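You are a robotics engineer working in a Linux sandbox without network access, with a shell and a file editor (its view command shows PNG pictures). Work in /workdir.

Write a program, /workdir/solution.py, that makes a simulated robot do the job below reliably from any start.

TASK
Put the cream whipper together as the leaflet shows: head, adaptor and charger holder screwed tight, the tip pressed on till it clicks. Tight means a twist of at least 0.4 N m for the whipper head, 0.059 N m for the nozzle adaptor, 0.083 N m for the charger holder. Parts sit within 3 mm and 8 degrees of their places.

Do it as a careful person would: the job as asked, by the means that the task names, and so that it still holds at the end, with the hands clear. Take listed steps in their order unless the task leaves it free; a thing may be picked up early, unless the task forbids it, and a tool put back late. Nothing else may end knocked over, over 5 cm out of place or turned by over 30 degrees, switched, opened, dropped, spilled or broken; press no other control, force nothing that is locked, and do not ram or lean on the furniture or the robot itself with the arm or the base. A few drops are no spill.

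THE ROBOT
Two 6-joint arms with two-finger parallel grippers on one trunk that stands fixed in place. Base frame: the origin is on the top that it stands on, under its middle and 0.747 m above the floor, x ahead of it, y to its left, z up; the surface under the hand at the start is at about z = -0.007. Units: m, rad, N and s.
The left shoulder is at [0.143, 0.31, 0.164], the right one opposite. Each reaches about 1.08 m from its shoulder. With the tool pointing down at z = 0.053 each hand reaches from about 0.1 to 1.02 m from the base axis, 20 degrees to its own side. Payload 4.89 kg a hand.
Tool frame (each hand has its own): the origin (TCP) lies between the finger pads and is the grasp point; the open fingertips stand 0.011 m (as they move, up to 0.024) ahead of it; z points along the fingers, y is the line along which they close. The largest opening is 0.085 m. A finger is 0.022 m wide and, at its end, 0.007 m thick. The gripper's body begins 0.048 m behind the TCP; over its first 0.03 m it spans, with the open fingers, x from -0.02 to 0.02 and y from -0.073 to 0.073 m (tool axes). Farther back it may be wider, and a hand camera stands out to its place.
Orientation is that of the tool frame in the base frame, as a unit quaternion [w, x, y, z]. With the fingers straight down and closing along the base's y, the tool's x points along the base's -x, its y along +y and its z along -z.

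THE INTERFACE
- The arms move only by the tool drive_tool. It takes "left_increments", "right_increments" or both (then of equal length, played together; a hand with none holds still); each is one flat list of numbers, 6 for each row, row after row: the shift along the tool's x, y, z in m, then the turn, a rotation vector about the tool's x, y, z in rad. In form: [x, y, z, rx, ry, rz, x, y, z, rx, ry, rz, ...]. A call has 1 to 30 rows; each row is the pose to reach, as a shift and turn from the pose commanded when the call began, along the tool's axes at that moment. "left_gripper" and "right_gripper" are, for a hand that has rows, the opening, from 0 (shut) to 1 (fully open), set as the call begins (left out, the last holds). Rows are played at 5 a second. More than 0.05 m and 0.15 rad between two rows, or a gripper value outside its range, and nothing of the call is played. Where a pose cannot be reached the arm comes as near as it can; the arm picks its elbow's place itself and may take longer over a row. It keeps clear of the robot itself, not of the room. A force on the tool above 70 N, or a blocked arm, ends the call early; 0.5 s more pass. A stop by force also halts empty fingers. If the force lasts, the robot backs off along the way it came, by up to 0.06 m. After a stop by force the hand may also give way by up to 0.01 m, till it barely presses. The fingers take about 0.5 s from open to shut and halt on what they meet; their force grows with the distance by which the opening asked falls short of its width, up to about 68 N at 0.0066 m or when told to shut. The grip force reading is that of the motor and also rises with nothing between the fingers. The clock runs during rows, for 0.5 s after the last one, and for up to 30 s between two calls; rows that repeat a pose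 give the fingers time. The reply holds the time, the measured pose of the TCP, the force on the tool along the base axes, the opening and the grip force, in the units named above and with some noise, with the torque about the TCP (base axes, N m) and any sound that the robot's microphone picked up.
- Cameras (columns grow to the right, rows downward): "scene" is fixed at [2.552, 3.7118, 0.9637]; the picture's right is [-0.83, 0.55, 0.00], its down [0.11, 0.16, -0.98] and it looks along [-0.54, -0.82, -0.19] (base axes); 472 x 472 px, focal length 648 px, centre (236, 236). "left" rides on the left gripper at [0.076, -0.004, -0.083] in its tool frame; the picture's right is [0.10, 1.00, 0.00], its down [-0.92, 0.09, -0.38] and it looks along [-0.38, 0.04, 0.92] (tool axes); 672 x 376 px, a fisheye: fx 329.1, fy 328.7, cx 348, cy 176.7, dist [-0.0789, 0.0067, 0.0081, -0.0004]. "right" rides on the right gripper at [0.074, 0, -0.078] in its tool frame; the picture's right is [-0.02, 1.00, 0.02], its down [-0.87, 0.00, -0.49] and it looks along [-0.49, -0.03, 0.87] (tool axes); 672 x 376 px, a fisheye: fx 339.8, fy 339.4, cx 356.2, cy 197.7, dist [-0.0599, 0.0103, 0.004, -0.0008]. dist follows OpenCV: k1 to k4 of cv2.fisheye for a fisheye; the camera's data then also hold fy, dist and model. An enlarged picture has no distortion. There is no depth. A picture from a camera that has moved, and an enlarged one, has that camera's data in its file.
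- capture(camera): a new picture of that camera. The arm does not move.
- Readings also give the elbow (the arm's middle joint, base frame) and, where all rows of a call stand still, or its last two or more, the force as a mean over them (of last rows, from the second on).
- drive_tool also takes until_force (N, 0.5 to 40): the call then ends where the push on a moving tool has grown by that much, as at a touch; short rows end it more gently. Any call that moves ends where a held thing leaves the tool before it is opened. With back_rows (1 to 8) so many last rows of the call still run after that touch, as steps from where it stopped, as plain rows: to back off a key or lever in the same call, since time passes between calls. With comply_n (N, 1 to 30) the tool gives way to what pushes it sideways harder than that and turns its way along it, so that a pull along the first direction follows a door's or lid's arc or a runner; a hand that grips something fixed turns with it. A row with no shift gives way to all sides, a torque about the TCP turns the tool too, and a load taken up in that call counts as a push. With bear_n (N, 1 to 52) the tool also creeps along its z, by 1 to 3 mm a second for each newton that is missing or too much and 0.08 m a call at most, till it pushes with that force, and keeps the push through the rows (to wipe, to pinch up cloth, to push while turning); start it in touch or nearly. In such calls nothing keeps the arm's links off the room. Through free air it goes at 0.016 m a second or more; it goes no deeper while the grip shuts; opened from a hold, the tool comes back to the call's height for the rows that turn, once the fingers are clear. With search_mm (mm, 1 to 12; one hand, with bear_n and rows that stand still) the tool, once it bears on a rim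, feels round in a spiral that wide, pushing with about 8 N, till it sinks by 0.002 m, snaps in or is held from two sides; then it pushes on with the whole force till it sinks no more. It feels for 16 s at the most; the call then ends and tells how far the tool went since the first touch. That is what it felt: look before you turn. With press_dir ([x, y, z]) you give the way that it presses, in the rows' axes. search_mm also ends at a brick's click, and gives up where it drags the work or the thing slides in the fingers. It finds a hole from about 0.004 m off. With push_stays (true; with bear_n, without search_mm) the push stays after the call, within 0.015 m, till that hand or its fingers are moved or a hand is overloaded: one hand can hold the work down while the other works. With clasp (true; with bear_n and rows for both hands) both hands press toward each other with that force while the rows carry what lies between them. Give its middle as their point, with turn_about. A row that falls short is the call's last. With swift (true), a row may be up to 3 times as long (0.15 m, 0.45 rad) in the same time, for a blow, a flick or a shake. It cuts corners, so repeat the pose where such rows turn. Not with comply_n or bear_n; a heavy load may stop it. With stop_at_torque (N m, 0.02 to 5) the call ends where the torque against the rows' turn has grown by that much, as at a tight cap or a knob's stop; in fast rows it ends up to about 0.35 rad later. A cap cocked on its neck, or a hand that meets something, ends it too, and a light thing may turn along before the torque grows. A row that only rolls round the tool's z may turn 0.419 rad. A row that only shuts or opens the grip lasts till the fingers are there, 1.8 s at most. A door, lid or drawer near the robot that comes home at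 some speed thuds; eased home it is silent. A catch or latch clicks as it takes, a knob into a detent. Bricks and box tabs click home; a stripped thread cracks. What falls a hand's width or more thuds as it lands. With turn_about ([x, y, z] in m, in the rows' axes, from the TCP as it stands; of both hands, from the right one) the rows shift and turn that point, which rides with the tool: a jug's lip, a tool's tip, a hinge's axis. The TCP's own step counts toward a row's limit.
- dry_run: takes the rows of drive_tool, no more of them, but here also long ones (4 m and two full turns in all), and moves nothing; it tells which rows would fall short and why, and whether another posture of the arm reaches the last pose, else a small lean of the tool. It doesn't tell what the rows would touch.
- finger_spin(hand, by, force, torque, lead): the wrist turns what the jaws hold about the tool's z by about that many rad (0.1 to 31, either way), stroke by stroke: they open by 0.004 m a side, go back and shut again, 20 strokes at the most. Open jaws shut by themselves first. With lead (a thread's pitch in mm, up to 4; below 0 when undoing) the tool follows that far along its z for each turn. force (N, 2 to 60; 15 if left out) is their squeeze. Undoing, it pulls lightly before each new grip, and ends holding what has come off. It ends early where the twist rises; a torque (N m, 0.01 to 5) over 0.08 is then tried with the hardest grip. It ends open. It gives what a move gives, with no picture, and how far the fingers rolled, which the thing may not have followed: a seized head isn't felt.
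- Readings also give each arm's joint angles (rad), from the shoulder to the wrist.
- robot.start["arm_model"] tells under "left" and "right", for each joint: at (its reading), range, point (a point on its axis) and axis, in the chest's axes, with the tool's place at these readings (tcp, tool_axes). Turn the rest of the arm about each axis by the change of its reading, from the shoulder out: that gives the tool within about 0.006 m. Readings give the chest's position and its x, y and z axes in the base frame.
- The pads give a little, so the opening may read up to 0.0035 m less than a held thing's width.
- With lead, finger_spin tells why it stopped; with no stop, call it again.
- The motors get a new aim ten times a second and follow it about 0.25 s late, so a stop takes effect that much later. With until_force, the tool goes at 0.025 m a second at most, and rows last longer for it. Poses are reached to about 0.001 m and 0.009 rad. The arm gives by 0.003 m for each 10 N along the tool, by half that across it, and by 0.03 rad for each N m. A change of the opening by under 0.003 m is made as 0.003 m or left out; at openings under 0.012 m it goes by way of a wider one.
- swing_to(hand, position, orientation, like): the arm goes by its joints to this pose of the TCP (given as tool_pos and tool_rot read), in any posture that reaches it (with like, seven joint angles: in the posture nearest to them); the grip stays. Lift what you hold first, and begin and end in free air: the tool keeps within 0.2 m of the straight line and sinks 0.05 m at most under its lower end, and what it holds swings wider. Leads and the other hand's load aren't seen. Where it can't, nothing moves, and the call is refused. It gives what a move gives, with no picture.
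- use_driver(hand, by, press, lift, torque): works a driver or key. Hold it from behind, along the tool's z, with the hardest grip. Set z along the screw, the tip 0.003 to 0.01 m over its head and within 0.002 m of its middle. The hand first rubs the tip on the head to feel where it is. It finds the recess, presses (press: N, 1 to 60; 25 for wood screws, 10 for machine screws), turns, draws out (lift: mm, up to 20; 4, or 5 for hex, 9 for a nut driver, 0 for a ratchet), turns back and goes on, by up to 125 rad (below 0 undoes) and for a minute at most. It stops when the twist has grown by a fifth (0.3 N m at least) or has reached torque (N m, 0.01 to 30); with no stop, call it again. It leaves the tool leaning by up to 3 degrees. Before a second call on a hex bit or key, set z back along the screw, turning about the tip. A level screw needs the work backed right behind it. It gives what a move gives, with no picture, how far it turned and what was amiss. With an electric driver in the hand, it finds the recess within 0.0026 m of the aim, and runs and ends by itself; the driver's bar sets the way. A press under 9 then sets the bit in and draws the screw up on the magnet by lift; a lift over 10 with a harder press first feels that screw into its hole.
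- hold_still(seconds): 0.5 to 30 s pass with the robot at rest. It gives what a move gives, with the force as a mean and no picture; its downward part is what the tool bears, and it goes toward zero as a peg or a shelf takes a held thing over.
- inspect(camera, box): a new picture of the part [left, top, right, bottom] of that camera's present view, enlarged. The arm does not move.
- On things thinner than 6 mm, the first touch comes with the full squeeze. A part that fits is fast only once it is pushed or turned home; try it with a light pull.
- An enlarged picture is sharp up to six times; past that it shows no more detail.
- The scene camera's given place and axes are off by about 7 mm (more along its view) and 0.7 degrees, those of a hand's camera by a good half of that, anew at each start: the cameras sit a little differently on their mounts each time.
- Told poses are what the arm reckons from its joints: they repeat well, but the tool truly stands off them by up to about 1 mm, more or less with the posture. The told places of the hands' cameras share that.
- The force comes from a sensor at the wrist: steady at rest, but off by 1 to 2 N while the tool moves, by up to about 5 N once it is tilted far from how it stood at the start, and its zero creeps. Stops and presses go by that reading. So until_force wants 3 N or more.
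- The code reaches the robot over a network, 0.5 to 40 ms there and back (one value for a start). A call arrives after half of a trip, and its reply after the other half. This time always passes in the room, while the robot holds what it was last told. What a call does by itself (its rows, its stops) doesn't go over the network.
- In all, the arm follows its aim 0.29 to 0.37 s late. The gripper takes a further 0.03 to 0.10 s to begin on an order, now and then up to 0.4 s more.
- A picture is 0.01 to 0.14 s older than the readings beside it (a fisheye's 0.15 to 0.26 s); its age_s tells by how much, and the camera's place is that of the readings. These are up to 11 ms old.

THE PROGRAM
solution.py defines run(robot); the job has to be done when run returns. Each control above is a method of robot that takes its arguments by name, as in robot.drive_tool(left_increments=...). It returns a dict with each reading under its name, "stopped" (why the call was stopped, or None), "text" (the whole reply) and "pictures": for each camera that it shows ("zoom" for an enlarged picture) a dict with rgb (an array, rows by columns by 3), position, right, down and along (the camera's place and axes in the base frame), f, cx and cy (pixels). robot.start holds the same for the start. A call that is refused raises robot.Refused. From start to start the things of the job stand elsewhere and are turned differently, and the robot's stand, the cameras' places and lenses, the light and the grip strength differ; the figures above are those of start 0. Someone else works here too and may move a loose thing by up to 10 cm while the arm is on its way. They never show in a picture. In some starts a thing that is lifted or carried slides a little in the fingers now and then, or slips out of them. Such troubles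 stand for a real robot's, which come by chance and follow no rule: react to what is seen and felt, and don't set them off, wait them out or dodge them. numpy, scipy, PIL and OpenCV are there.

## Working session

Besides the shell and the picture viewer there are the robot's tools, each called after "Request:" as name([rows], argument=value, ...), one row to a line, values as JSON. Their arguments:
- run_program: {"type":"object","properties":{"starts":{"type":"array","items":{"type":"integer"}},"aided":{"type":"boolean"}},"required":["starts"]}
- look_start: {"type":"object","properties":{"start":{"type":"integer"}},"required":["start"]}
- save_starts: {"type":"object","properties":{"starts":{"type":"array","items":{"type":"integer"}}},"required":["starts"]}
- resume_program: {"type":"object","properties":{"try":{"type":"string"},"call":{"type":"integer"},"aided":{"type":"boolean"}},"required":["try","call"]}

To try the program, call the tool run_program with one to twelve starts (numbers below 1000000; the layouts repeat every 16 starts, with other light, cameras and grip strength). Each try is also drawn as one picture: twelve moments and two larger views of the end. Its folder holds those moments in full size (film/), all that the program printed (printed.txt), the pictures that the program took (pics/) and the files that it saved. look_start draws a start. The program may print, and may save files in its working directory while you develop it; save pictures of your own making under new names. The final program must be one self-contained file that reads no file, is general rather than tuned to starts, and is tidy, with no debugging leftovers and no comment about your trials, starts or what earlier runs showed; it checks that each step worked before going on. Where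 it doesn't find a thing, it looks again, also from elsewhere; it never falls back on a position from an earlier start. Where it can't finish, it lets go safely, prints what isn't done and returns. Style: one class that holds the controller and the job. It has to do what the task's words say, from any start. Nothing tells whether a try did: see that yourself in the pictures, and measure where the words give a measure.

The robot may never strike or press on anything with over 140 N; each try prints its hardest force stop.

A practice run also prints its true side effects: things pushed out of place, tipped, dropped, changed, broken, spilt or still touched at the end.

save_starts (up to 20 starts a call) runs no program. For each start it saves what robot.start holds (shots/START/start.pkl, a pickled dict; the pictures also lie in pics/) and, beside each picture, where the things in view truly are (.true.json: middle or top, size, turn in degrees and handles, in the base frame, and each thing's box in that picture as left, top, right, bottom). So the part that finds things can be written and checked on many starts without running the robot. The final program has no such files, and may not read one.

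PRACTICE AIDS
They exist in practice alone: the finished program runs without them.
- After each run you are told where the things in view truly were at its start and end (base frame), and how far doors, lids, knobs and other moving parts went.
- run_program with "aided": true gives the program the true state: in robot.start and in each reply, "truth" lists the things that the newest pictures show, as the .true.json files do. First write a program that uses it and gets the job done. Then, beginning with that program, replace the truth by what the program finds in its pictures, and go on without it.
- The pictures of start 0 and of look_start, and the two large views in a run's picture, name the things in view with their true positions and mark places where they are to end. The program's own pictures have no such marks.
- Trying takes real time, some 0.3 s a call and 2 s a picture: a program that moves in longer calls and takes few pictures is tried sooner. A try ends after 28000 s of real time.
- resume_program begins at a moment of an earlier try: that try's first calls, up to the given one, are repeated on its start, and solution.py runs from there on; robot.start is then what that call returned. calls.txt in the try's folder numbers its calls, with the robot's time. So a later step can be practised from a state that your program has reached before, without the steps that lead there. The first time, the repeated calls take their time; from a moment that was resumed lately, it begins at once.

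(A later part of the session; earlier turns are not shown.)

```bash
cd /workdir; wc -l src/*.py; cat src/00_head.py; cat src/45_act.py
```

```text
   168 src/00_head.py
   457 src/10_robot.py
   282 src/20_vision.py
   346 src/30_find.py
   359 src/40_handle.py
   361 src/45_act.py
   170 src/50_job.py
  2143 total
"""Puts a cream whipper together with two arms: one steadies the bottle, the other fits the parts."""
import contextlib
import functools
import itertools
from types import SimpleNamespace

import cv2
import numpy as np
from scipy import ndimage
from scipy.sparse.csgraph import dijkstra
from scipy.spatial.distance import cdist
from scipy.spatial.transform import Rotation

MM = 0.001
UP = np.array([0.0, 0.0, 1.0])
HANDS = ("left", "right")
OTHER = {"left": "right", "right": "left"}

# The right arm; the left one is its mirror image.
MIRROR = {"left": np.array([1.0, -1.0, 1.0]), "right": np.ones(3)}
SHOULDER = np.array([0.06, -0.42, 0.164])
UPPER_ARM, FOREARM, WRIST_SIDE, WRIST_LINK, HAND_LENGTH = 0.425, 0.392, 0.134, 0.1, 0.2423
THICKEST = 0.062
JOINT_LOW = np.array([-1.6, -1.5, 0.25, -1.05, 0.3, -2.98])
JOINT_HIGH = np.array([2.3, 1.85, 2.78, 4.65, 2.84, 2.98])
JOINT_WEIGHT = np.array([1, 1, 1, 0.5, 0.5, 0.3])
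DRAWN_UP = (-0.2, 0.95, 0.75, np.pi / 2)
OPEN = 0.085
JAW_PLAY = 0.012
TIP_GIVE = 0.7 * MM
STAND_OFF = 0.055
RIM_HEIGHT = 0.1
HOLD_HEIGHT, HOLD_SHORT = 0.072, 0.012
MIDDLE = np.array([0.35, 0.0, 0.0])
LOOKOUT = np.array([0.24, -0.15, 0.38])
SPACING = 0.035
PICTURE = np.array([672, 376])
ATTEMPTS = 16
STROKES, BOUTS = 45, 3

# The cells of the maps that are made of the table.
CELL = 0.004
MAP = np.dstack(np.meshgrid(np.arange(-0.5, 0.9, CELL), np.arange(-0.84, 0.84, CELL), [0.0], indexing="ij"))

# Half sections of the round things, upright as they go on the whipper: (radius, height) in mm.
# All sizes share one scale, which is measured.
PROFILES = {
    "bottle": [(0, 0), (28.5, 0), (28.5, 95), (27.6, 101), (22, 107.5), (22, 122), (19.2, 122), (19.2, 20), (0, 20)],
    "gasket": [(14.03, 0), (17.6, 0), (18.3, 6.5), (22, 6.5), (22, 9.4), (14.03, 9.4)],
    "head": [(23, 0), (27.1, 0), (27.1, 23.5), (24.9, 26.5), (0, 26.5), (0, 18), (23, 18)],
    "piston": [(0, 0), (2.9, 0), (3.65, 0.9), (3.65, 10), (5.72, 10), (5.72, 20.7), (4.9, 21.7), (1.85, 21.7),
               (1.85, 19), (0, 19)],
    "adaptor": [(6.9, 0), (8.7, 0), (9.5, 0.9), (9.5, 28.1), (8.7, 29), (4.05, 29), (4.05, 37.2), (3.3, 38), (2, 38),
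                (2, 26), (6.9, 26)],
    "charger": [(0, 0), (3.3, 0), (3.95, 0.7), (3.95, 11.3), (6.7, 15), (8.45, 20), (8.45, 51.5), (7.3, 56.2),
                (4, 59.9), (0, 61)],
    "holder": [(9.8, 0), (12.3, 0), (12.3, 28.5), (12, 30), (12, 64), (11.1, 68.7), (10.65, 69.3), (6.8, 72), (0, 72),
               (0, 66), (9.6, 62)],
    "tip": [(5.2, 0), (7.55, 0), (7.55, 13.3), (6.8, 17), (8, 24.7), (7.65, 31), (5.2, 39.6), (3.6, 39.6), (4.2, 1.2)],
    "valve port": [(0, 26), (6.2, 26), (6.2, 37), (5.67, 39.65), (4.8, 39.65), (4.1, 38), (4.1, 28), (0, 28)],
    "gas port": [(0, 26), (9, 26), (9, 35), (8.3, 37.8), (5.9, 37.8), (4.4, 35.8), (4.4, 27), (0, 27)],
    "lever": [(0, 0), (3.8, 0), (3.8, 15.5), (0, 15.5)],
}
PARTS = ("bottle", "gasket", "head", "piston", "adaptor", "charger", "holder", "tip")
PORTS = {"valve port": -16.05, "gas port": 15.05}
LEVER = np.array([(0, 13, 28.5), (0, 28, 29.5), (0, 40.5, 21), (0, 47.3, 5.3)])

# How parts can come to rest: where the vertical then lies in a part's frame, as tilt and bearing in degrees.
RESTS = dict.fromkeys(PARTS, [(0, 0), (180, 0), (90, 0)]) | {
    "bottle": [(0, 0), (90, 0)],
    "gasket": [(0, 0), (180, 0), (90, 0), (22, 0), (158, 0)],
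    "head": [(0, 0), (180, 0), (164, 270), (159, 90), (146, 90), (132, 226), (132, 314), (113, 216), (113, 324),
             *((90, bearing) for bearing in range(-30, 211, 30))],
}

# How much of a part's outline must be found for it to count as seen, and by what factor for that to be sure.
LEAST_FIT = dict.fromkeys(PARTS, 0.125) | {"bottle": 0.17, "gasket": 0.2, "head": 0.14}
SURE = 1.7

# Heights on a part in mm: the lowest that the fingertips may come, and the band that the pads can hold.
GRIPS = {"bottle": (77, 70, 96), "gasket": (4.3, 3, 9.4), "head": (6, 0, 23.5), "piston": (13, 10, 20.7),
         "adaptor": (13, 1, 28), "charger": (34, 20, 51.5), "holder": (44, 30, 64), "tip": (17, 20, 33)}

# What a part goes on, and in mm from that: its axis' offset, and the heights of its foot where it
# can first touch, where it rests by itself, and where it is home.
SEATS = {"gasket": ("bottle", 0, 122, 120, 115.5), "head": ("bottle", 0, 125, 119, 110.4),
         "piston": ("head", -16.05, 39.7, 29.6, 29.6), "adaptor": ("head", -16.05, 51.3, 32.5, 26),
         "charger": ("head", 15.05, 37.8, 25.6, 25.6), "holder": ("head", 15.05, 86.6, 34, 26.2),
         "tip": ("head", -16.05, 64, 60, 55)}

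# Of the parts that are screwed on, the thread's pitch in mm and the twist in N m that counts as tight.
PITCHES = {"head": 2.45, "adaptor": 2.0, "holder": 2.0}
TWISTS = {"head": 0.4, "adaptor": 0.059, "holder": 0.083}

# The forces in N with which the other parts are pushed home, one after the other.
PUSHES = {"gasket": (32, 50), "piston": (32, 50), "charger": (10,), "tip": (32, 50, 52)}

# How far from upright, in degrees, a part may be put down on the table, the best first.
TILTS = dict.fromkeys(PARTS, (0, 90)) | {"gasket": (0, 30, 60, 75, 85), "head": (0, 20, 40, 55, 164)}


def unit(v):
    return np.asarray(v, float) / np.linalg.norm(v, axis=-1, keepdims=True)


def heading(angle):
    return np.stack([np.cos(angle), np.sin(angle), np.zeros_like(angle, dtype=float)], -1)


def pose(position, z=UP, x=(1.0, 0.0, 0.0)):
    """Frames at a position with the given z axis and an x axis as near to x as can be."""
    position, z, x = np.broadcast_arrays(np.asarray(position, float), unit(z), np.asarray(x, float))
    y = unit(np.cross(z, x))
    frames = np.zeros(z.shape[:-1] + (4, 4))
    frames[..., :3, :] = np.stack([np.cross(y, z), y, z, position], -1)
    frames[..., 3, 3] = 1
    return frames


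def motion(shift=(0, 0, 0), turn=(0, 0, 0)):
    frame = np.eye(4)
    frame[:3, :3] = Rotation.from_rotvec(turn).as_matrix()
    frame[:3, 3] = shift
    return frame


def step_between(a, b):
    """The shift and turn that lead from frame a to frame b, along the axes of a."""
    change = np.linalg.inv(a) @ b
    return np.concatenate([change[..., :3, 3], Rotation.from_matrix(change[..., :3, :3]).as_rotvec()], -1)


def shifted(frame, shift):
    frame = frame.copy()
    frame[..., :3, 3] += shift
    return frame


def placed(frame, points):
    return np.asarray(points, float) @ frame[:3, :3].T + frame[:3, 3]


def seen_from(frame, points):
    return (np.asarray(points, float) - frame[:3, 3]) @ frame[:3, :3]


def grid(*axes):
    return np.stack(np.meshgrid(*axes, indexing="ij"), -1).reshape(-1, len(axes)).astype(float)


def plan_distance(points, a, b):
    """Seen from above, how far points are from each of the lines from a to b."""
    offsets, spans = (points - a[:, None])[..., :2], (b - a)[:, None, :2]
    part = np.clip(np.sum(offsets * spans, 2) / (np.sum(spans * spans, 2) + 1e-12), 0, 1)
    return np.linalg.norm(offsets - part[..., None] * spans, axis=2)


def from_shoulder(hand, points):
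    """Seen from above, how far points are from an arm's shoulder."""
    return np.linalg.norm((points - SHOULDER * MIRROR[hand])[..., :2], axis=-1)


def beads(a, b, radius):
    """Balls (x, y, z, radius) that fill a rod from a to b."""
    count = int(np.linalg.norm(np.subtract(b, a)) / radius * 1.5) + 2
    return np.column_stack([np.linspace(a, b, count), np.full(count, radius)])



    # ------------------------------------------------------------------ taking and putting down

    def grasp(self, hand, name, carried=False):
        """Shuts the jaws on a part and checks that it is between them."""
        self.set_jaws(hand, 0)
        tool, width = self.tool(hand), self.width(hand)
        wanted, across = self.span(name, tool), not self.lengthwise(name, tool)
        if not (0.2 * wanted if name == "gasket" else wanted - 5 * MM) < width < wanted + 3 * MM:
            self.set_jaws(hand, max(width, wanted) + JAW_PLAY)
            self.forget(name)
            raise RuntimeError(f"the {name} is not between the fingers")
        frame = np.linalg.inv(tool) @ (self.gripped(name, tool) if name == "gasket" and across else self.parts[name])
        if carried and across:
            frame = pose(frame[:3, 3] * [1, 0, 1], frame[:3, 2] * [1, 0, 1], frame[:3, 0])
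        self.held[hand] = SimpleNamespace(name=name, frame=frame, width=width, span=wanted, pick=tool, carried=carried,
                                          squash=width / wanted if name == "gasket" and across else 1.0)

    def lost(self, hand):
        return abs(self.width(hand) - self.held[hand].width) > 4 * MM

    def release(self, hand):
        """Opens the jaws and lifts them clear of the part."""
        name, frame = self.held[hand].name, self.tool(hand) @ self.held[hand].frame
        self.set_jaws(hand, self.held[hand].span + JAW_PLAY)
        self.held[hand] = None
        self.note(name, frame)
        if not self.withdraw(hand, UP * self.hover(name)):
            self.withdraw(hand, -0.04 * self.tool(hand)[:3, 2])

    def measure_grip(self, hand):
        """Sees how a carried part sits in the fingers; gives how far its foot is from where it was thought to be."""
        grip = self.held[hand]
        view = self.zoom_on(hand, grip.name, self.tool(hand) @ grip.frame)
        if self.lost(hand):
            raise RuntimeError(f"the {grip.name} has left the fingers")
        before, pivot = view.tool @ grip.frame, view.tool @ motion(UP * 0.015)
        spread = np.array([MM, 0.4 * MM, MM, 0.01, 0.05, 0.03 if grip.name == "head" else 0.01, 0])
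        fit = self.fit_part([view], grip.name, before, pivot, spread, grip.squash)
        slid = self.fit_part([view], grip.name, before, pivot, spread * [3, 1, 3, 1, 3, 1, 0], grip.squash)
        if slid.quality > max(1.2 * fit.quality, 1.8 * LEAST_FIT[grip.name]):
            fit = slid
        if fit.quality < LEAST_FIT[grip.name]:
            raise RuntimeError(f"the {grip.name} can't be made out in the fingers")
        grip.frame = np.linalg.inv(view.tool) @ fit.frame
        return np.linalg.norm((fit.frame - before)[:3, 3])

    def take(self, hand, name, pick):
        width, grip = self.span(name, pick), np.linalg.inv(self.parts[name]) @ pick
        self.park(OTHER[hand], self.parts[name][:3, 3])
        self.set_jaws(hand, width + 2 * JAW_PLAY)
        self.go(hand, shifted(pick, UP * self.hover(name)))
        self.sight(hand, name)
        pick = self.parts[name] @ grip
        self.set_jaws(hand, width + JAW_PLAY)
        self.align(hand, shifted(pick, UP * (self.hover(name) - 0.012)), 0.7 * MM)
        self.lower(hand, (self.tool(hand) - pick)[2, 3], 0.025, until_force=6)
        if (self.tool(hand) - pick)[2, 3] > 3 * MM:
            self.forget(name)
            raise RuntimeError(f"the fingers met something above the {name}")
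        self.grasp(hand, name, carried=True)
        self.lower(hand, -self.hover(name))
        self.measure_grip(hand)

    def put_down(self, hand, frame):
        """Puts the carried part down on the table in a given frame, by feel alone if it can't be made out."""
        grip = self.held[hand]
        self.go(hand, shifted(frame, UP * 0.03) @ np.linalg.inv(grip.frame))
        with contextlib.suppress(RuntimeError):
            self.measure_grip(hand)
            self.align(hand, shifted(frame, UP * 0.008) @ np.linalg.inv(grip.frame), 2 * MM)
        self.touch(hand, (self.tool(hand) @ grip.frame - frame)[2, 3] + 4 * MM, 0.008)
        self.release(hand)
        self.forget(grip.name)

    def put_aside(self, hand):
        """Puts the carried part down as it lay, at its old place or at another that is free."""
        grip = self.held[hand]
        self.note(grip.name, grip.pick @ grip.frame)
        spots = self.handy_spots(grip.name)
        if self.random.random() > self.variety:
            spots = np.vstack([self.footprint(grip.name, self.parts[grip.name]), spots])
        score, frame = self.choose_stand(hand, grip.name, grip.pick, np.eye(4), spots, self.obstacles(hand))
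        if score == -np.inf:
            raise RuntimeError(f"there is no place to put the {grip.name} down")
        self.put_down(hand, frame)

    def drag(self, name):
        """Draws a part that is hemmed in a little way into the open."""
        choice = self.choose_drag(name)
        if not choice:
            raise RuntimeError(f"no hand gets at the {name}")
        hand, tool, shift = choice
        self.park(OTHER[hand], self.parts[name][:3, 3])
        self.set_jaws(hand, 0)
        self.go(hand, shifted(tool, UP * 0.03))
        self.align(hand, shifted(tool, UP * 0.008), MM)
        if self.touch(hand, 0.014, 0.008):
            way = np.outer(np.linspace(0, 1, 13), shift) - UP * 2 * MM
            self.drive(hand, np.hstack([way @ tool[:3, :3], 0 * way]), until_force=20)
            self.note(name, shifted(self.parts[name], 0.55 * shift))
        self.withdraw(hand, UP * 0.03)
        self.forget(name)

    def relocate(self, name, spots=None):
        """Moves a part to one of the spots, or to where it is easier to take, and finds it there."""
        if spots is None:
            spots = self.handy_spots(name)
        move = self.choose_move(name, spots, self.free_hands())
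        if not move and self.steadied():
            self.let_go()
            move = self.choose_move(name, spots, HANDS)
        if move:
            hand, pick, frame = move
            place = frame @ np.linalg.inv(self.parts[name]) @ pick
            self.take(hand, name, pick)
            self.put_down(hand, pose(frame[:3, 3], frame[:3, 2], (place @ self.held[hand].frame)[:3, 0]))
        else:
            self.drag(name)
        self.locate(name)

    def locate(self, name):
        if name not in self.parts and not self.search(name):
            self.let_go()
            raise RuntimeError(f"the {name} is nowhere to be seen")

    # ------------------------------------------------------------------ steadying the bottle

    def steadied(self):
        return self.helper is not None and self.held[self.helper] is not None and not self.held[self.helper].carried

    def helping_arm(self):
        """Balls that fill the helping arm while it steadies the bottle."""
        if self.hold is None:
            return np.zeros((0, 4))
        return self.arm_balls(self.helper, self.hold, 2 * self.radius("bottle"))

    def top_part(self):
        return "head" if "head" in self.fitted else "bottle"

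    def arrange(self):
        """Sees to it that the bottle stands where one hand can steady it and the other can work on it."""
        def in_place():
            frame = self.parts["bottle"]
            return self.site is not None and frame[2, 2] > 0.99 and np.linalg.norm(frame[:3, 3] - self.site) < 0.008

        self.locate("bottle")
        for _ in range(4):
            if self.steadied() or in_place():
                return
            self.hold = self.site = None
            found = self.choose_site()
            if len(self.fitted) > 1 and not found:
                break
            if not in_place():
                self.relocate("bottle", self.site[None] if found else None)
        raise RuntimeError("the bottle can't be steadied")

    def steady(self):
        if self.steadied():
            return
        hand = self.helper
        self.park(self.worker)
        self.set_jaws(hand, OPEN)
        hold = self.skeleton(hand, self.hold)[0][0]
        self.go(hand, self.before_hold(hand, self.hold))
        hold = shifted(hold, (self.parts["bottle"][:3, 3] - self.site) * [1, 1, 0])
        self.sight(hand, self.top_part())
        self.align(hand, hold @ motion(-UP * (STAND_OFF - 0.005)), MM)
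        try:
            self.align(hand, hold, MM)
            self.grasp(hand, "bottle")
        except RuntimeError:
            self.set_jaws(hand, OPEN)
            self.withdraw(hand, -hold[:3, 2] * STAND_OFF)
            raise

    def let_go(self):
        if self.steadied():
            self.park(self.worker)
            self.set_jaws(self.helper, OPEN)
            self.held[self.helper] = None
            self.withdraw(self.helper, -self.tool(self.helper)[:3, 2] * STAND_OFF)

    # ------------------------------------------------------------------ fitting the parts

    def foot_above(self, hand, stage):
        grip = self.held[hand]
        return (self.tool(hand) @ grip.frame)[2, 3] - self.seat(grip.name, stage)[2]

    def set_on(self, name):
        """Carries the part in the working hand to its seat and lowers it as far as it goes."""
        hand, grip = self.worker, self.held[self.worker]
        for _ in range(4):
            score, place = self.choose_place(hand, name, grip.frame, self.joints(hand), self.helping_arm(), -MM)
            if score == -np.inf:
                raise RuntimeError(f"the {name} can't be set on in this grip")
            self.go(hand, shifted(place, self.seat(name, 0) - self.seat(name, 1) + UP * 0.02), low=True)
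            if self.measure_grip(hand) < 2 * MM:
                break
        frame = pose(self.seat(name, 0) + UP * 0.005, UP, (self.tool(hand) @ grip.frame)[:3, 0])
        self.align(hand, frame @ np.linalg.inv(grip.frame))
        self.touch(hand, self.foot_above(hand, 2) + 2 * MM)
        if name == "tip":
            self.press(hand, 26)
        if self.foot_above(hand, 1) > {"gasket": 4, "adaptor": 8, "holder": 8}.get(name, 2) * MM:
            self.press(hand, {"piston": 20, "tip": 36}.get(name, 10), search_mm=3)
        if self.lost(hand) or self.foot_above(hand, 0) > {"gasket": 2, "tip": -1.5}.get(name, -1) * MM:
            raise RuntimeError(f"the {name} did not go on")
        grip.carried = False
        self.note(name, self.tool(hand) @ grip.frame)

    def summit(self, name):
        """The way from a part's foot to the middle of its top; of the head, to the top of its valve port."""
        if name == "head":
            return self.parts[name][:3, 0] * PORTS["valve port"] * MM * self.scale + UP * self.length("valve port")
        return UP * self.length(name)

    def come_over(self, name, offset, opening, closed, turning=False):
        """Brings the working hand, pointing down, over a part on the whipper.

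        Gives how far it has to go down for the fingertips to be at an offset from the part's foot.
        """
        hand, frame = self.worker, self.parts[name]
        foot = np.r_[self.seat(name, 1)[:2], frame[2, 3]]
        frames = pose(foot + offset + UP * self.fingertip(closed), -UP, heading(np.radians(np.arange(0, 360, 5))))
        q = self.solve(hand, frames)
        room = self.clearance(hand, q, self.obstacles(hand, [name, "bottle", "gasket"]), opening, closed)
        if name == "head" and turning:
            room[np.abs(frames[:, :3, 1] @ frame[:3, 1]) > 0.65] = -1
        ease = self.roll_left(hand, q) if turning else -np.abs(q - self.joints(hand))[:, 5]
        best = np.argmax(100 * np.minimum(room, 0.006) + 0.1 * np.nan_to_num(ease))
        if room[best] < -MM:
            raise RuntimeError(f"there is no room above the {name}")
        drop = (self.summit(name) - offset)[2] + self.radius(name) * np.hypot(*frame[:2, 2]) + 0.008
        self.set_jaws(hand, opening)
        self.go(hand, shifted(frames[best], UP * (drop + 0.014)), low=True)
        self.align(hand, shifted(frames[best], UP * drop), 0.35 * MM if turning else 0.7 * MM)
        return (self.tool(hand) - frames[best])[2, 3]

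    def reach_round(self, name):
        """Puts the open fingers round a part on the whipper from above, with the wrist wound back."""
        hand, width = self.worker, 2 * self.radius(name)
        if self.held[hand]:
            self.release(hand)
        self.parts[name][2, 3] = min(self.parts[name][2, 3], self.seat(name, 1)[2])
        height = (GRIPS[name][0] + 1) * MM * self.scale
        drop = self.come_over(name, UP * height, width + JAW_PLAY, width, turning=True)
        if self.lower(hand, drop, 0.025, until_force=6)["stopped"]:
            self.forget(name)
            raise RuntimeError(f"the fingers met something above the {name}")

    def wind_down(self, name):
        """Screws a part down in long strokes until the twist rises."""
        hand = self.worker
        for _ in range(16):
            if not self.held[hand] or self.roll_left(hand, self.joints(hand)) < 0.5:
                self.reach_round(name)
                self.grasp(hand, name)
            angle = min(self.roll_left(hand, self.joints(hand)), 2.99)
            sink = PITCHES[name] * MM * self.scale * angle / (2 * np.pi)
            if self.turn(hand, self.seat(name, 1), angle, sink, stop_at_torque=0.3)["stopped"]:
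                break
        self.reach_round(name)

    def spin_down(self, name):
        """Spins a light part down between the fingers until the twist rises."""
        hand = self.worker
        self.reach_round(name)
        self.grasp(hand, name)
        force, torque = (25, 0.25) if name == "holder" else (15, 0.1)
        lead = PITCHES[name] * self.scale
        for _ in range(3):
            reply = self.call("finger_spin", hand=hand, by=30, force=force, torque=torque, lead=lead)
            if "stopped" in reply["text"]:
                break
        self.note(name, self.tool(hand) @ self.held[hand].frame)
        self.held[hand] = None
        if self.roll_left(hand, self.joints(hand)) < 0.7:
            self.roll(hand, -1.2)

    def work_free(self, name):
        """Works a part past a stiff spot with short, firm twists, easing off after each, until it turns lightly."""
        hand, opening = self.worker, 2 * self.radius(name) + JAW_PLAY / 2
        self.reach_round(name)
        unloaded, stroke, light = self.twist(hand), 0.15, 0.0
        for _ in range(STROKES):
            if self.roll_left(hand, self.joints(hand)) < 0.5:
                self.set_jaws(hand, opening)
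                self.roll(hand, -2.8)
            if self.roll(hand, stroke, opening=0)["stopped"] or light > 1.2:
                break
            twist = self.twist(hand) - unloaded
            light = light + stroke if twist < 0.2 else 0.0
            if not light:
                self.drive(hand, [(0, 0, 0, 0, 0, 0.01), (0, 0, 0, 0, 0, 0.06 * (twist < 0.52) - stroke)], opening)
                stroke = np.clip(stroke + 0.05 * (0.8 - twist), 0.12, 0.3)
        self.set_jaws(hand, opening)

    def tighten(self, name):
        """Twists the part between the fingers a little at a time, well past tight; gives the twist that it took."""
        hand, twists = self.worker, [0.0]
        self.rest()
        unloaded = self.twist(hand)
        self.grasp(hand, name)
        for _ in range(25):
            self.drive(hand, [(0, 0, 0, 0, 0, 0.02)] * 3)
            twists.append(self.twist(hand) - unloaded)
            if min(twists[-2:]) > max(2 * TWISTS[name], TWISTS[name] + 0.1):
                break
        self.release(hand)
        return sorted(twists)[-2]

    def feel_top(self, name, forces=()):
        """Finds a part's height with the fingertips on its top, after pushing it with each of the forces."""
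        hand = self.worker
        opening = 0.03 * self.scale if name == "gasket" else 0.0
        self.come_over(name, self.summit(name), opening, opening)
        to_foot = self.fingertip(opening) - TIP_GIVE * (1 + max(forces, default=0) / 50) + self.summit(name)[2]
        touched = self.touch(hand, self.tool(hand)[2, 3] - to_foot - self.seat(name, 2)[2] + 5 * MM)
        for force in forces:
            if touched and not (name == "tip" and self.clicked):
                self.press(hand, force, rows=20 if force > 50 else 8)
        foot = np.r_[self.seat(name, 2)[:2], self.tool(hand)[2, 3] - to_foot]
        self.withdraw(hand, UP * 0.04)
        self.note(name, pose(foot, UP, self.parts[name][:3, 0]))
        if not touched:
            self.forget(name)
            raise RuntimeError(f"the {name} is not on its seat")

    def is_home(self, name):
        return self.parts[name][2, 3] - self.seat(name, 2)[2] < 2.6 * MM

    def screw(self, name):
        """Screws a part down as far as it goes and finds out how far that is."""
        (self.wind_down if name == "head" else self.spin_down)(name)
        twist = self.tighten(name)
        if name == "head":
            self.measure(name)
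            miss = (self.parts[name][:3, 3] - self.seat(name, 2)) * [1, 1, 0]
            self.note("bottle", shifted(self.parts["bottle"], miss))
        self.feel_top(name)
        if twist < 1.2 * TWISTS[name]:
            raise RuntimeError(f"the {name} is not tight")

    def fasten(self, name):
        """Screws or pushes a part home and checks that it got there."""
        hand = self.worker
        if name in TWISTS:
            self.screw(name)
            for _ in range(BOUTS):
                if name == "holder" and not self.is_home(name):
                    self.work_free(name)
                    self.screw(name)
        else:
            if self.held[hand]:
                self.release(hand)
            self.feel_top(name, PUSHES[name])
        if not self.is_home(name):
            raise RuntimeError(f"the {name} is not home")
        self.fitted[name] = np.linalg.inv(self.parts["bottle"]) @ self.parts[name]
```

```bash
cd /workdir; cat src/50_job.py; cat dev/f.sh dev/fr.sh dev/radd.py
```

```text
    # ------------------------------------------------------------------ the job

    def calibrate(self, hand):
        """Learns how a camera sits on its hand and how it shows the table; gives its views all round."""
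        self.set_jaws(hand, OPEN)
        pads = [self.zoom(hand, placed(self.tool(hand), (0, y, -0.005)), 0.028) for y in (-0.046, 0.046)]
        self.mount[hand] = self.fit_mount(pads)
        views = self.look_round(hand, LOOKOUT * MIRROR[hand])
        tones = []
        for view in views:
            pixels = self.project(view, grid(np.arange(0.1, 0.4, 0.01), np.arange(-0.3, 0.3, 0.01), [self.table]))
            tones.append(self.sample(view.tone, pixels)[self.sample(view.clear.astype(np.float32), pixels, 0) > 0.9])
        self.table_tone[hand, True] = np.median(np.vstack(tones), 0)
        for view in views:
            self.balance(view)
        below = np.r_[self.tool(hand)[:2, 3], self.table]
        patch = below + grid(*[np.linspace(-0.05, 0.05, 20)] * 2, [0])
        pair = self.zoom(hand, below, 0.1), views[-1]
        close, wide = (self.sample(view.tone, self.project(view, patch)) for view in pair)
        self.table_tone[hand, False] = np.median(close - wide, 0)
        return views

    def feel_table(self, views):
        """Finds the table's height with the fingertips, at a bare spot."""
        spots, room = self.free_spots(self.surroundings())
        room = np.minimum(room, self.on_map(ndimage.distance_transform_edt(self.bare_map(views) > 0.5) * CELL, spots))
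        spots = spots[np.argsort(0.1 * np.linalg.norm(spots - (0.35, 0, 0), axis=1) - np.minimum(room, 0.06))[:20]]
        for spot, hand in itertools.product(spots, HANDS):
            q = self.solve(hand, pose(spot + UP * 0.045, -UP, heading(np.arange(12) * np.pi / 6)))
            free = self.clearance(hand, q, np.vstack([self.surroundings(), self.standing_by(OTHER[hand])]), 0.0) > 0.02
            if free.any():
                self.park(OTHER[hand])
                self.set_jaws(hand, 0)
                self.go(hand, min(q[free], key=lambda posture: np.abs(posture - self.joints(hand)).max()))
                touched = self.touch(hand, 0.04)
                height = self.tool(hand)[2, 3] - self.fingertip(0.0) + TIP_GIVE
                self.withdraw(hand, UP * 0.05)
                if touched:
                    self.table = height
                    return
        raise RuntimeError("the table was not felt")

    def survey(self):
        """Finds the room's fixed things and all the parts."""
        for hand in HANDS:
            self.unfold(hand)
            self.withdraw(hand, UP * max(LOOKOUT[2] - 0.01 - self.tool(hand)[2, 3], 0))
        for hand in sorted(HANDS, key=lambda hand: -self.tool(hand)[1, 3] * MIRROR[hand][1]):
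            self.go(hand, pose(LOOKOUT * MIRROR[hand], -UP, (-1, 0, 0)))
        self.table_tone = {}
        views = [view for hand in HANDS for view in self.calibrate(hand)]
        self.find_table(views)
        self.find_wall(views, self.find_leaflet(views))
        self.rule_out(views, self.leaflet)
        self.parts = {}
        tall = self.sightings("bottle", views)[:2]
        self.clutter = np.vstack([self.part_balls("bottle", pose(point)) for point in tall])
        self.feel_table(views)
        for name in ("gasket", "piston", "adaptor", "charger", "bottle", "holder", "tip", "head"):
            if name == "bottle":
                self.clutter = self.clutter[:0]
            if self.find(name, self.sightings(name, views)) or self.search(name):
                self.rule_out(views, self.part_balls(name, self.parts[name]))
            elif name in ("gasket", "bottle"):
                raise RuntimeError(f"the {name} is nowhere to be seen")
        self.find_clutter(views)

    def bring(self, name):
        """Takes a part to its seat, by way of another place or attitude if it can't be taken as it lies."""
        for _ in range(4):
            pick = self.choose_pick(self.worker, name, self.helping_arm())
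            if pick is not None:
                self.steady()
                self.measure(self.top_part())
                self.take(self.worker, name, pick)
                return self.set_on(name)
            self.relocate(name)
        raise RuntimeError(f"no grip takes the {name} to its seat")

    def add(self, name):
        self.clicked = False
        self.arrange()
        self.locate(name)
        if not self.on_seat(name):
            self.bring(name)
        elif not self.steadied():
            self.steady()
            self.measure(self.top_part())
        self.fasten(name)

    def lift_clear(self, hand):
        """Raises a hand that is close to something."""
        for _ in range(2):
            room = self.clearance(hand, self.joints(hand), self.surroundings(), load=self.load(hand))[0]
            if room < 0.02 and self.tool(hand)[2, 3] < 0.35:
                self.withdraw(hand, UP * 0.05)

    def recover(self):
        """After a mishap, lifts the working hands clear and puts down what is still carried."""
        self.rest()
        for hand, grip in self.held.items():
            if hand == self.helper and self.steadied():
                continue
            if grip and self.lost(hand):
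                self.held[hand] = None
                self.note(grip.name, self.tool(hand) @ grip.frame)
                self.forget(grip.name)
            elif grip and not grip.carried:
                self.release(hand)
            self.lift_clear(hand)
            if self.held[hand]:
                self.put_aside(hand)

    def start_afresh(self, name):
        """After repeated setbacks, doubts where a part was seen and thinks again about how to hold the bottle."""
        self.let_go()
        self.locate("bottle")
        if name in self.parts and not self.on_seat(name):
            self.forget(name)
            del self.last_seen[name]
        self.locate(name)
        self.choose_site()

    def persist(self, step, *arguments):
        """Tries a step until it has worked, each time a little differently; tells whether it did."""
        for attempt in range(ATTEMPTS):
            self.variety = min(0.06 * attempt, 0.5)
            try:
                if attempt:
                    self.recover()
                if attempt % 4 == 3 and arguments:
                    self.start_afresh(*arguments)
                step(*arguments)
                return True
            except Exception as error:
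                self.report(error)
        return False

    @staticmethod
    def report(error):
        print(f"Setback: {error}")

    def clear_away(self):
        self.recover()
        self.let_go()
        for hand in HANDS:
            self.park(hand)

    def give_up(self):
        """Sets down whatever is still held, straight under where it is, and takes the hands off it."""
        for hand, grip in self.held.items():
            if grip:
                if grip.carried:
                    self.touch(hand, self.lowest_point(grip.name, self.tool(hand) @ grip.frame) - self.table, 0.025)
                self.set_jaws(hand, grip.span + JAW_PLAY)
                self.held[hand] = None
                self.withdraw(hand, -self.tool(hand)[:3, 2] * STAND_OFF)

    def assemble(self):
        if self.persist(self.survey):
            all(self.persist(self.add, name) for name in PARTS[1:])
        if not self.persist(self.clear_away):
            self.give_up()
        missing = [name for name in PARTS if name not in self.fitted]
        print(f"Not done: {', '.join(missing)} not fitted." if missing else "The whipper is put together.")


def run(robot):
    WhipperAssembler(robot).assemble()
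#!/bin/bash
cd /workdir/dev; ./mk.sh ../src/[0-5]*.py full.py "$@"; python3 -m py_compile ../solution.py; python3 -m pyflakes ../solution.py 2>/dev/null
#!/bin/bash
# fr.sh RUN CALL files : build with the program's state of that run at (or just before) that call; files define exp(s)
cd /workdir/dev; python3 - "$1" "$2" <<'P' > /tmp/state.py
import sys,glob,re,pickle,base64,zlib
from types import SimpleNamespace
run,call=sys.argv[1],int(sys.argv[2])
S=sorted((int(re.findall(r'state(\d+)',f)[0]),f) for f in glob.glob(f'/workdir/runs/{run}/state*.pkl')); S=[x for x in S if x[0]<=call]
d=pickle.load(open(S[-1][1],'rb'))
P=sorted((int(re.findall(r'/p(\d+)_',f)[0]),f) for f in glob.glob(f'/workdir/runs/{run}/p0*.pkl')); P=[x for x in P if S[-1][0]<x[0]<=call]
if P: d.update(pickle.load(open(P[-1][1],'rb'))['me'])
d['calls']=call
print("STATE=%r"%base64.b64encode(zlib.compress(pickle.dumps(d))).decode())
print('''
def run(robot):
    import base64, zlib
    Dev.SAVE = False; s = Dev(robot); n = s.calls; Dev.SAVE = True; t = s.truth
    s.__dict__.update(pickle.loads(zlib.decompress(base64.b64decode(STATE)))); s.calls += n; s.truth.update(t); s.edge_distance = s.edge_distance.astype(float)
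    try: exp(s)
    except SystemExit: pass
''')
P
shift; shift; ./f.sh /tmp/state.py "$@"
def exp(s):
    s.LIMIT = 1500
    n = next(n for n in PARTS if n not in s.fitted)
    s.fasten = lambda n: print('set on', n)
    print(s.persist(s.add, n))
```

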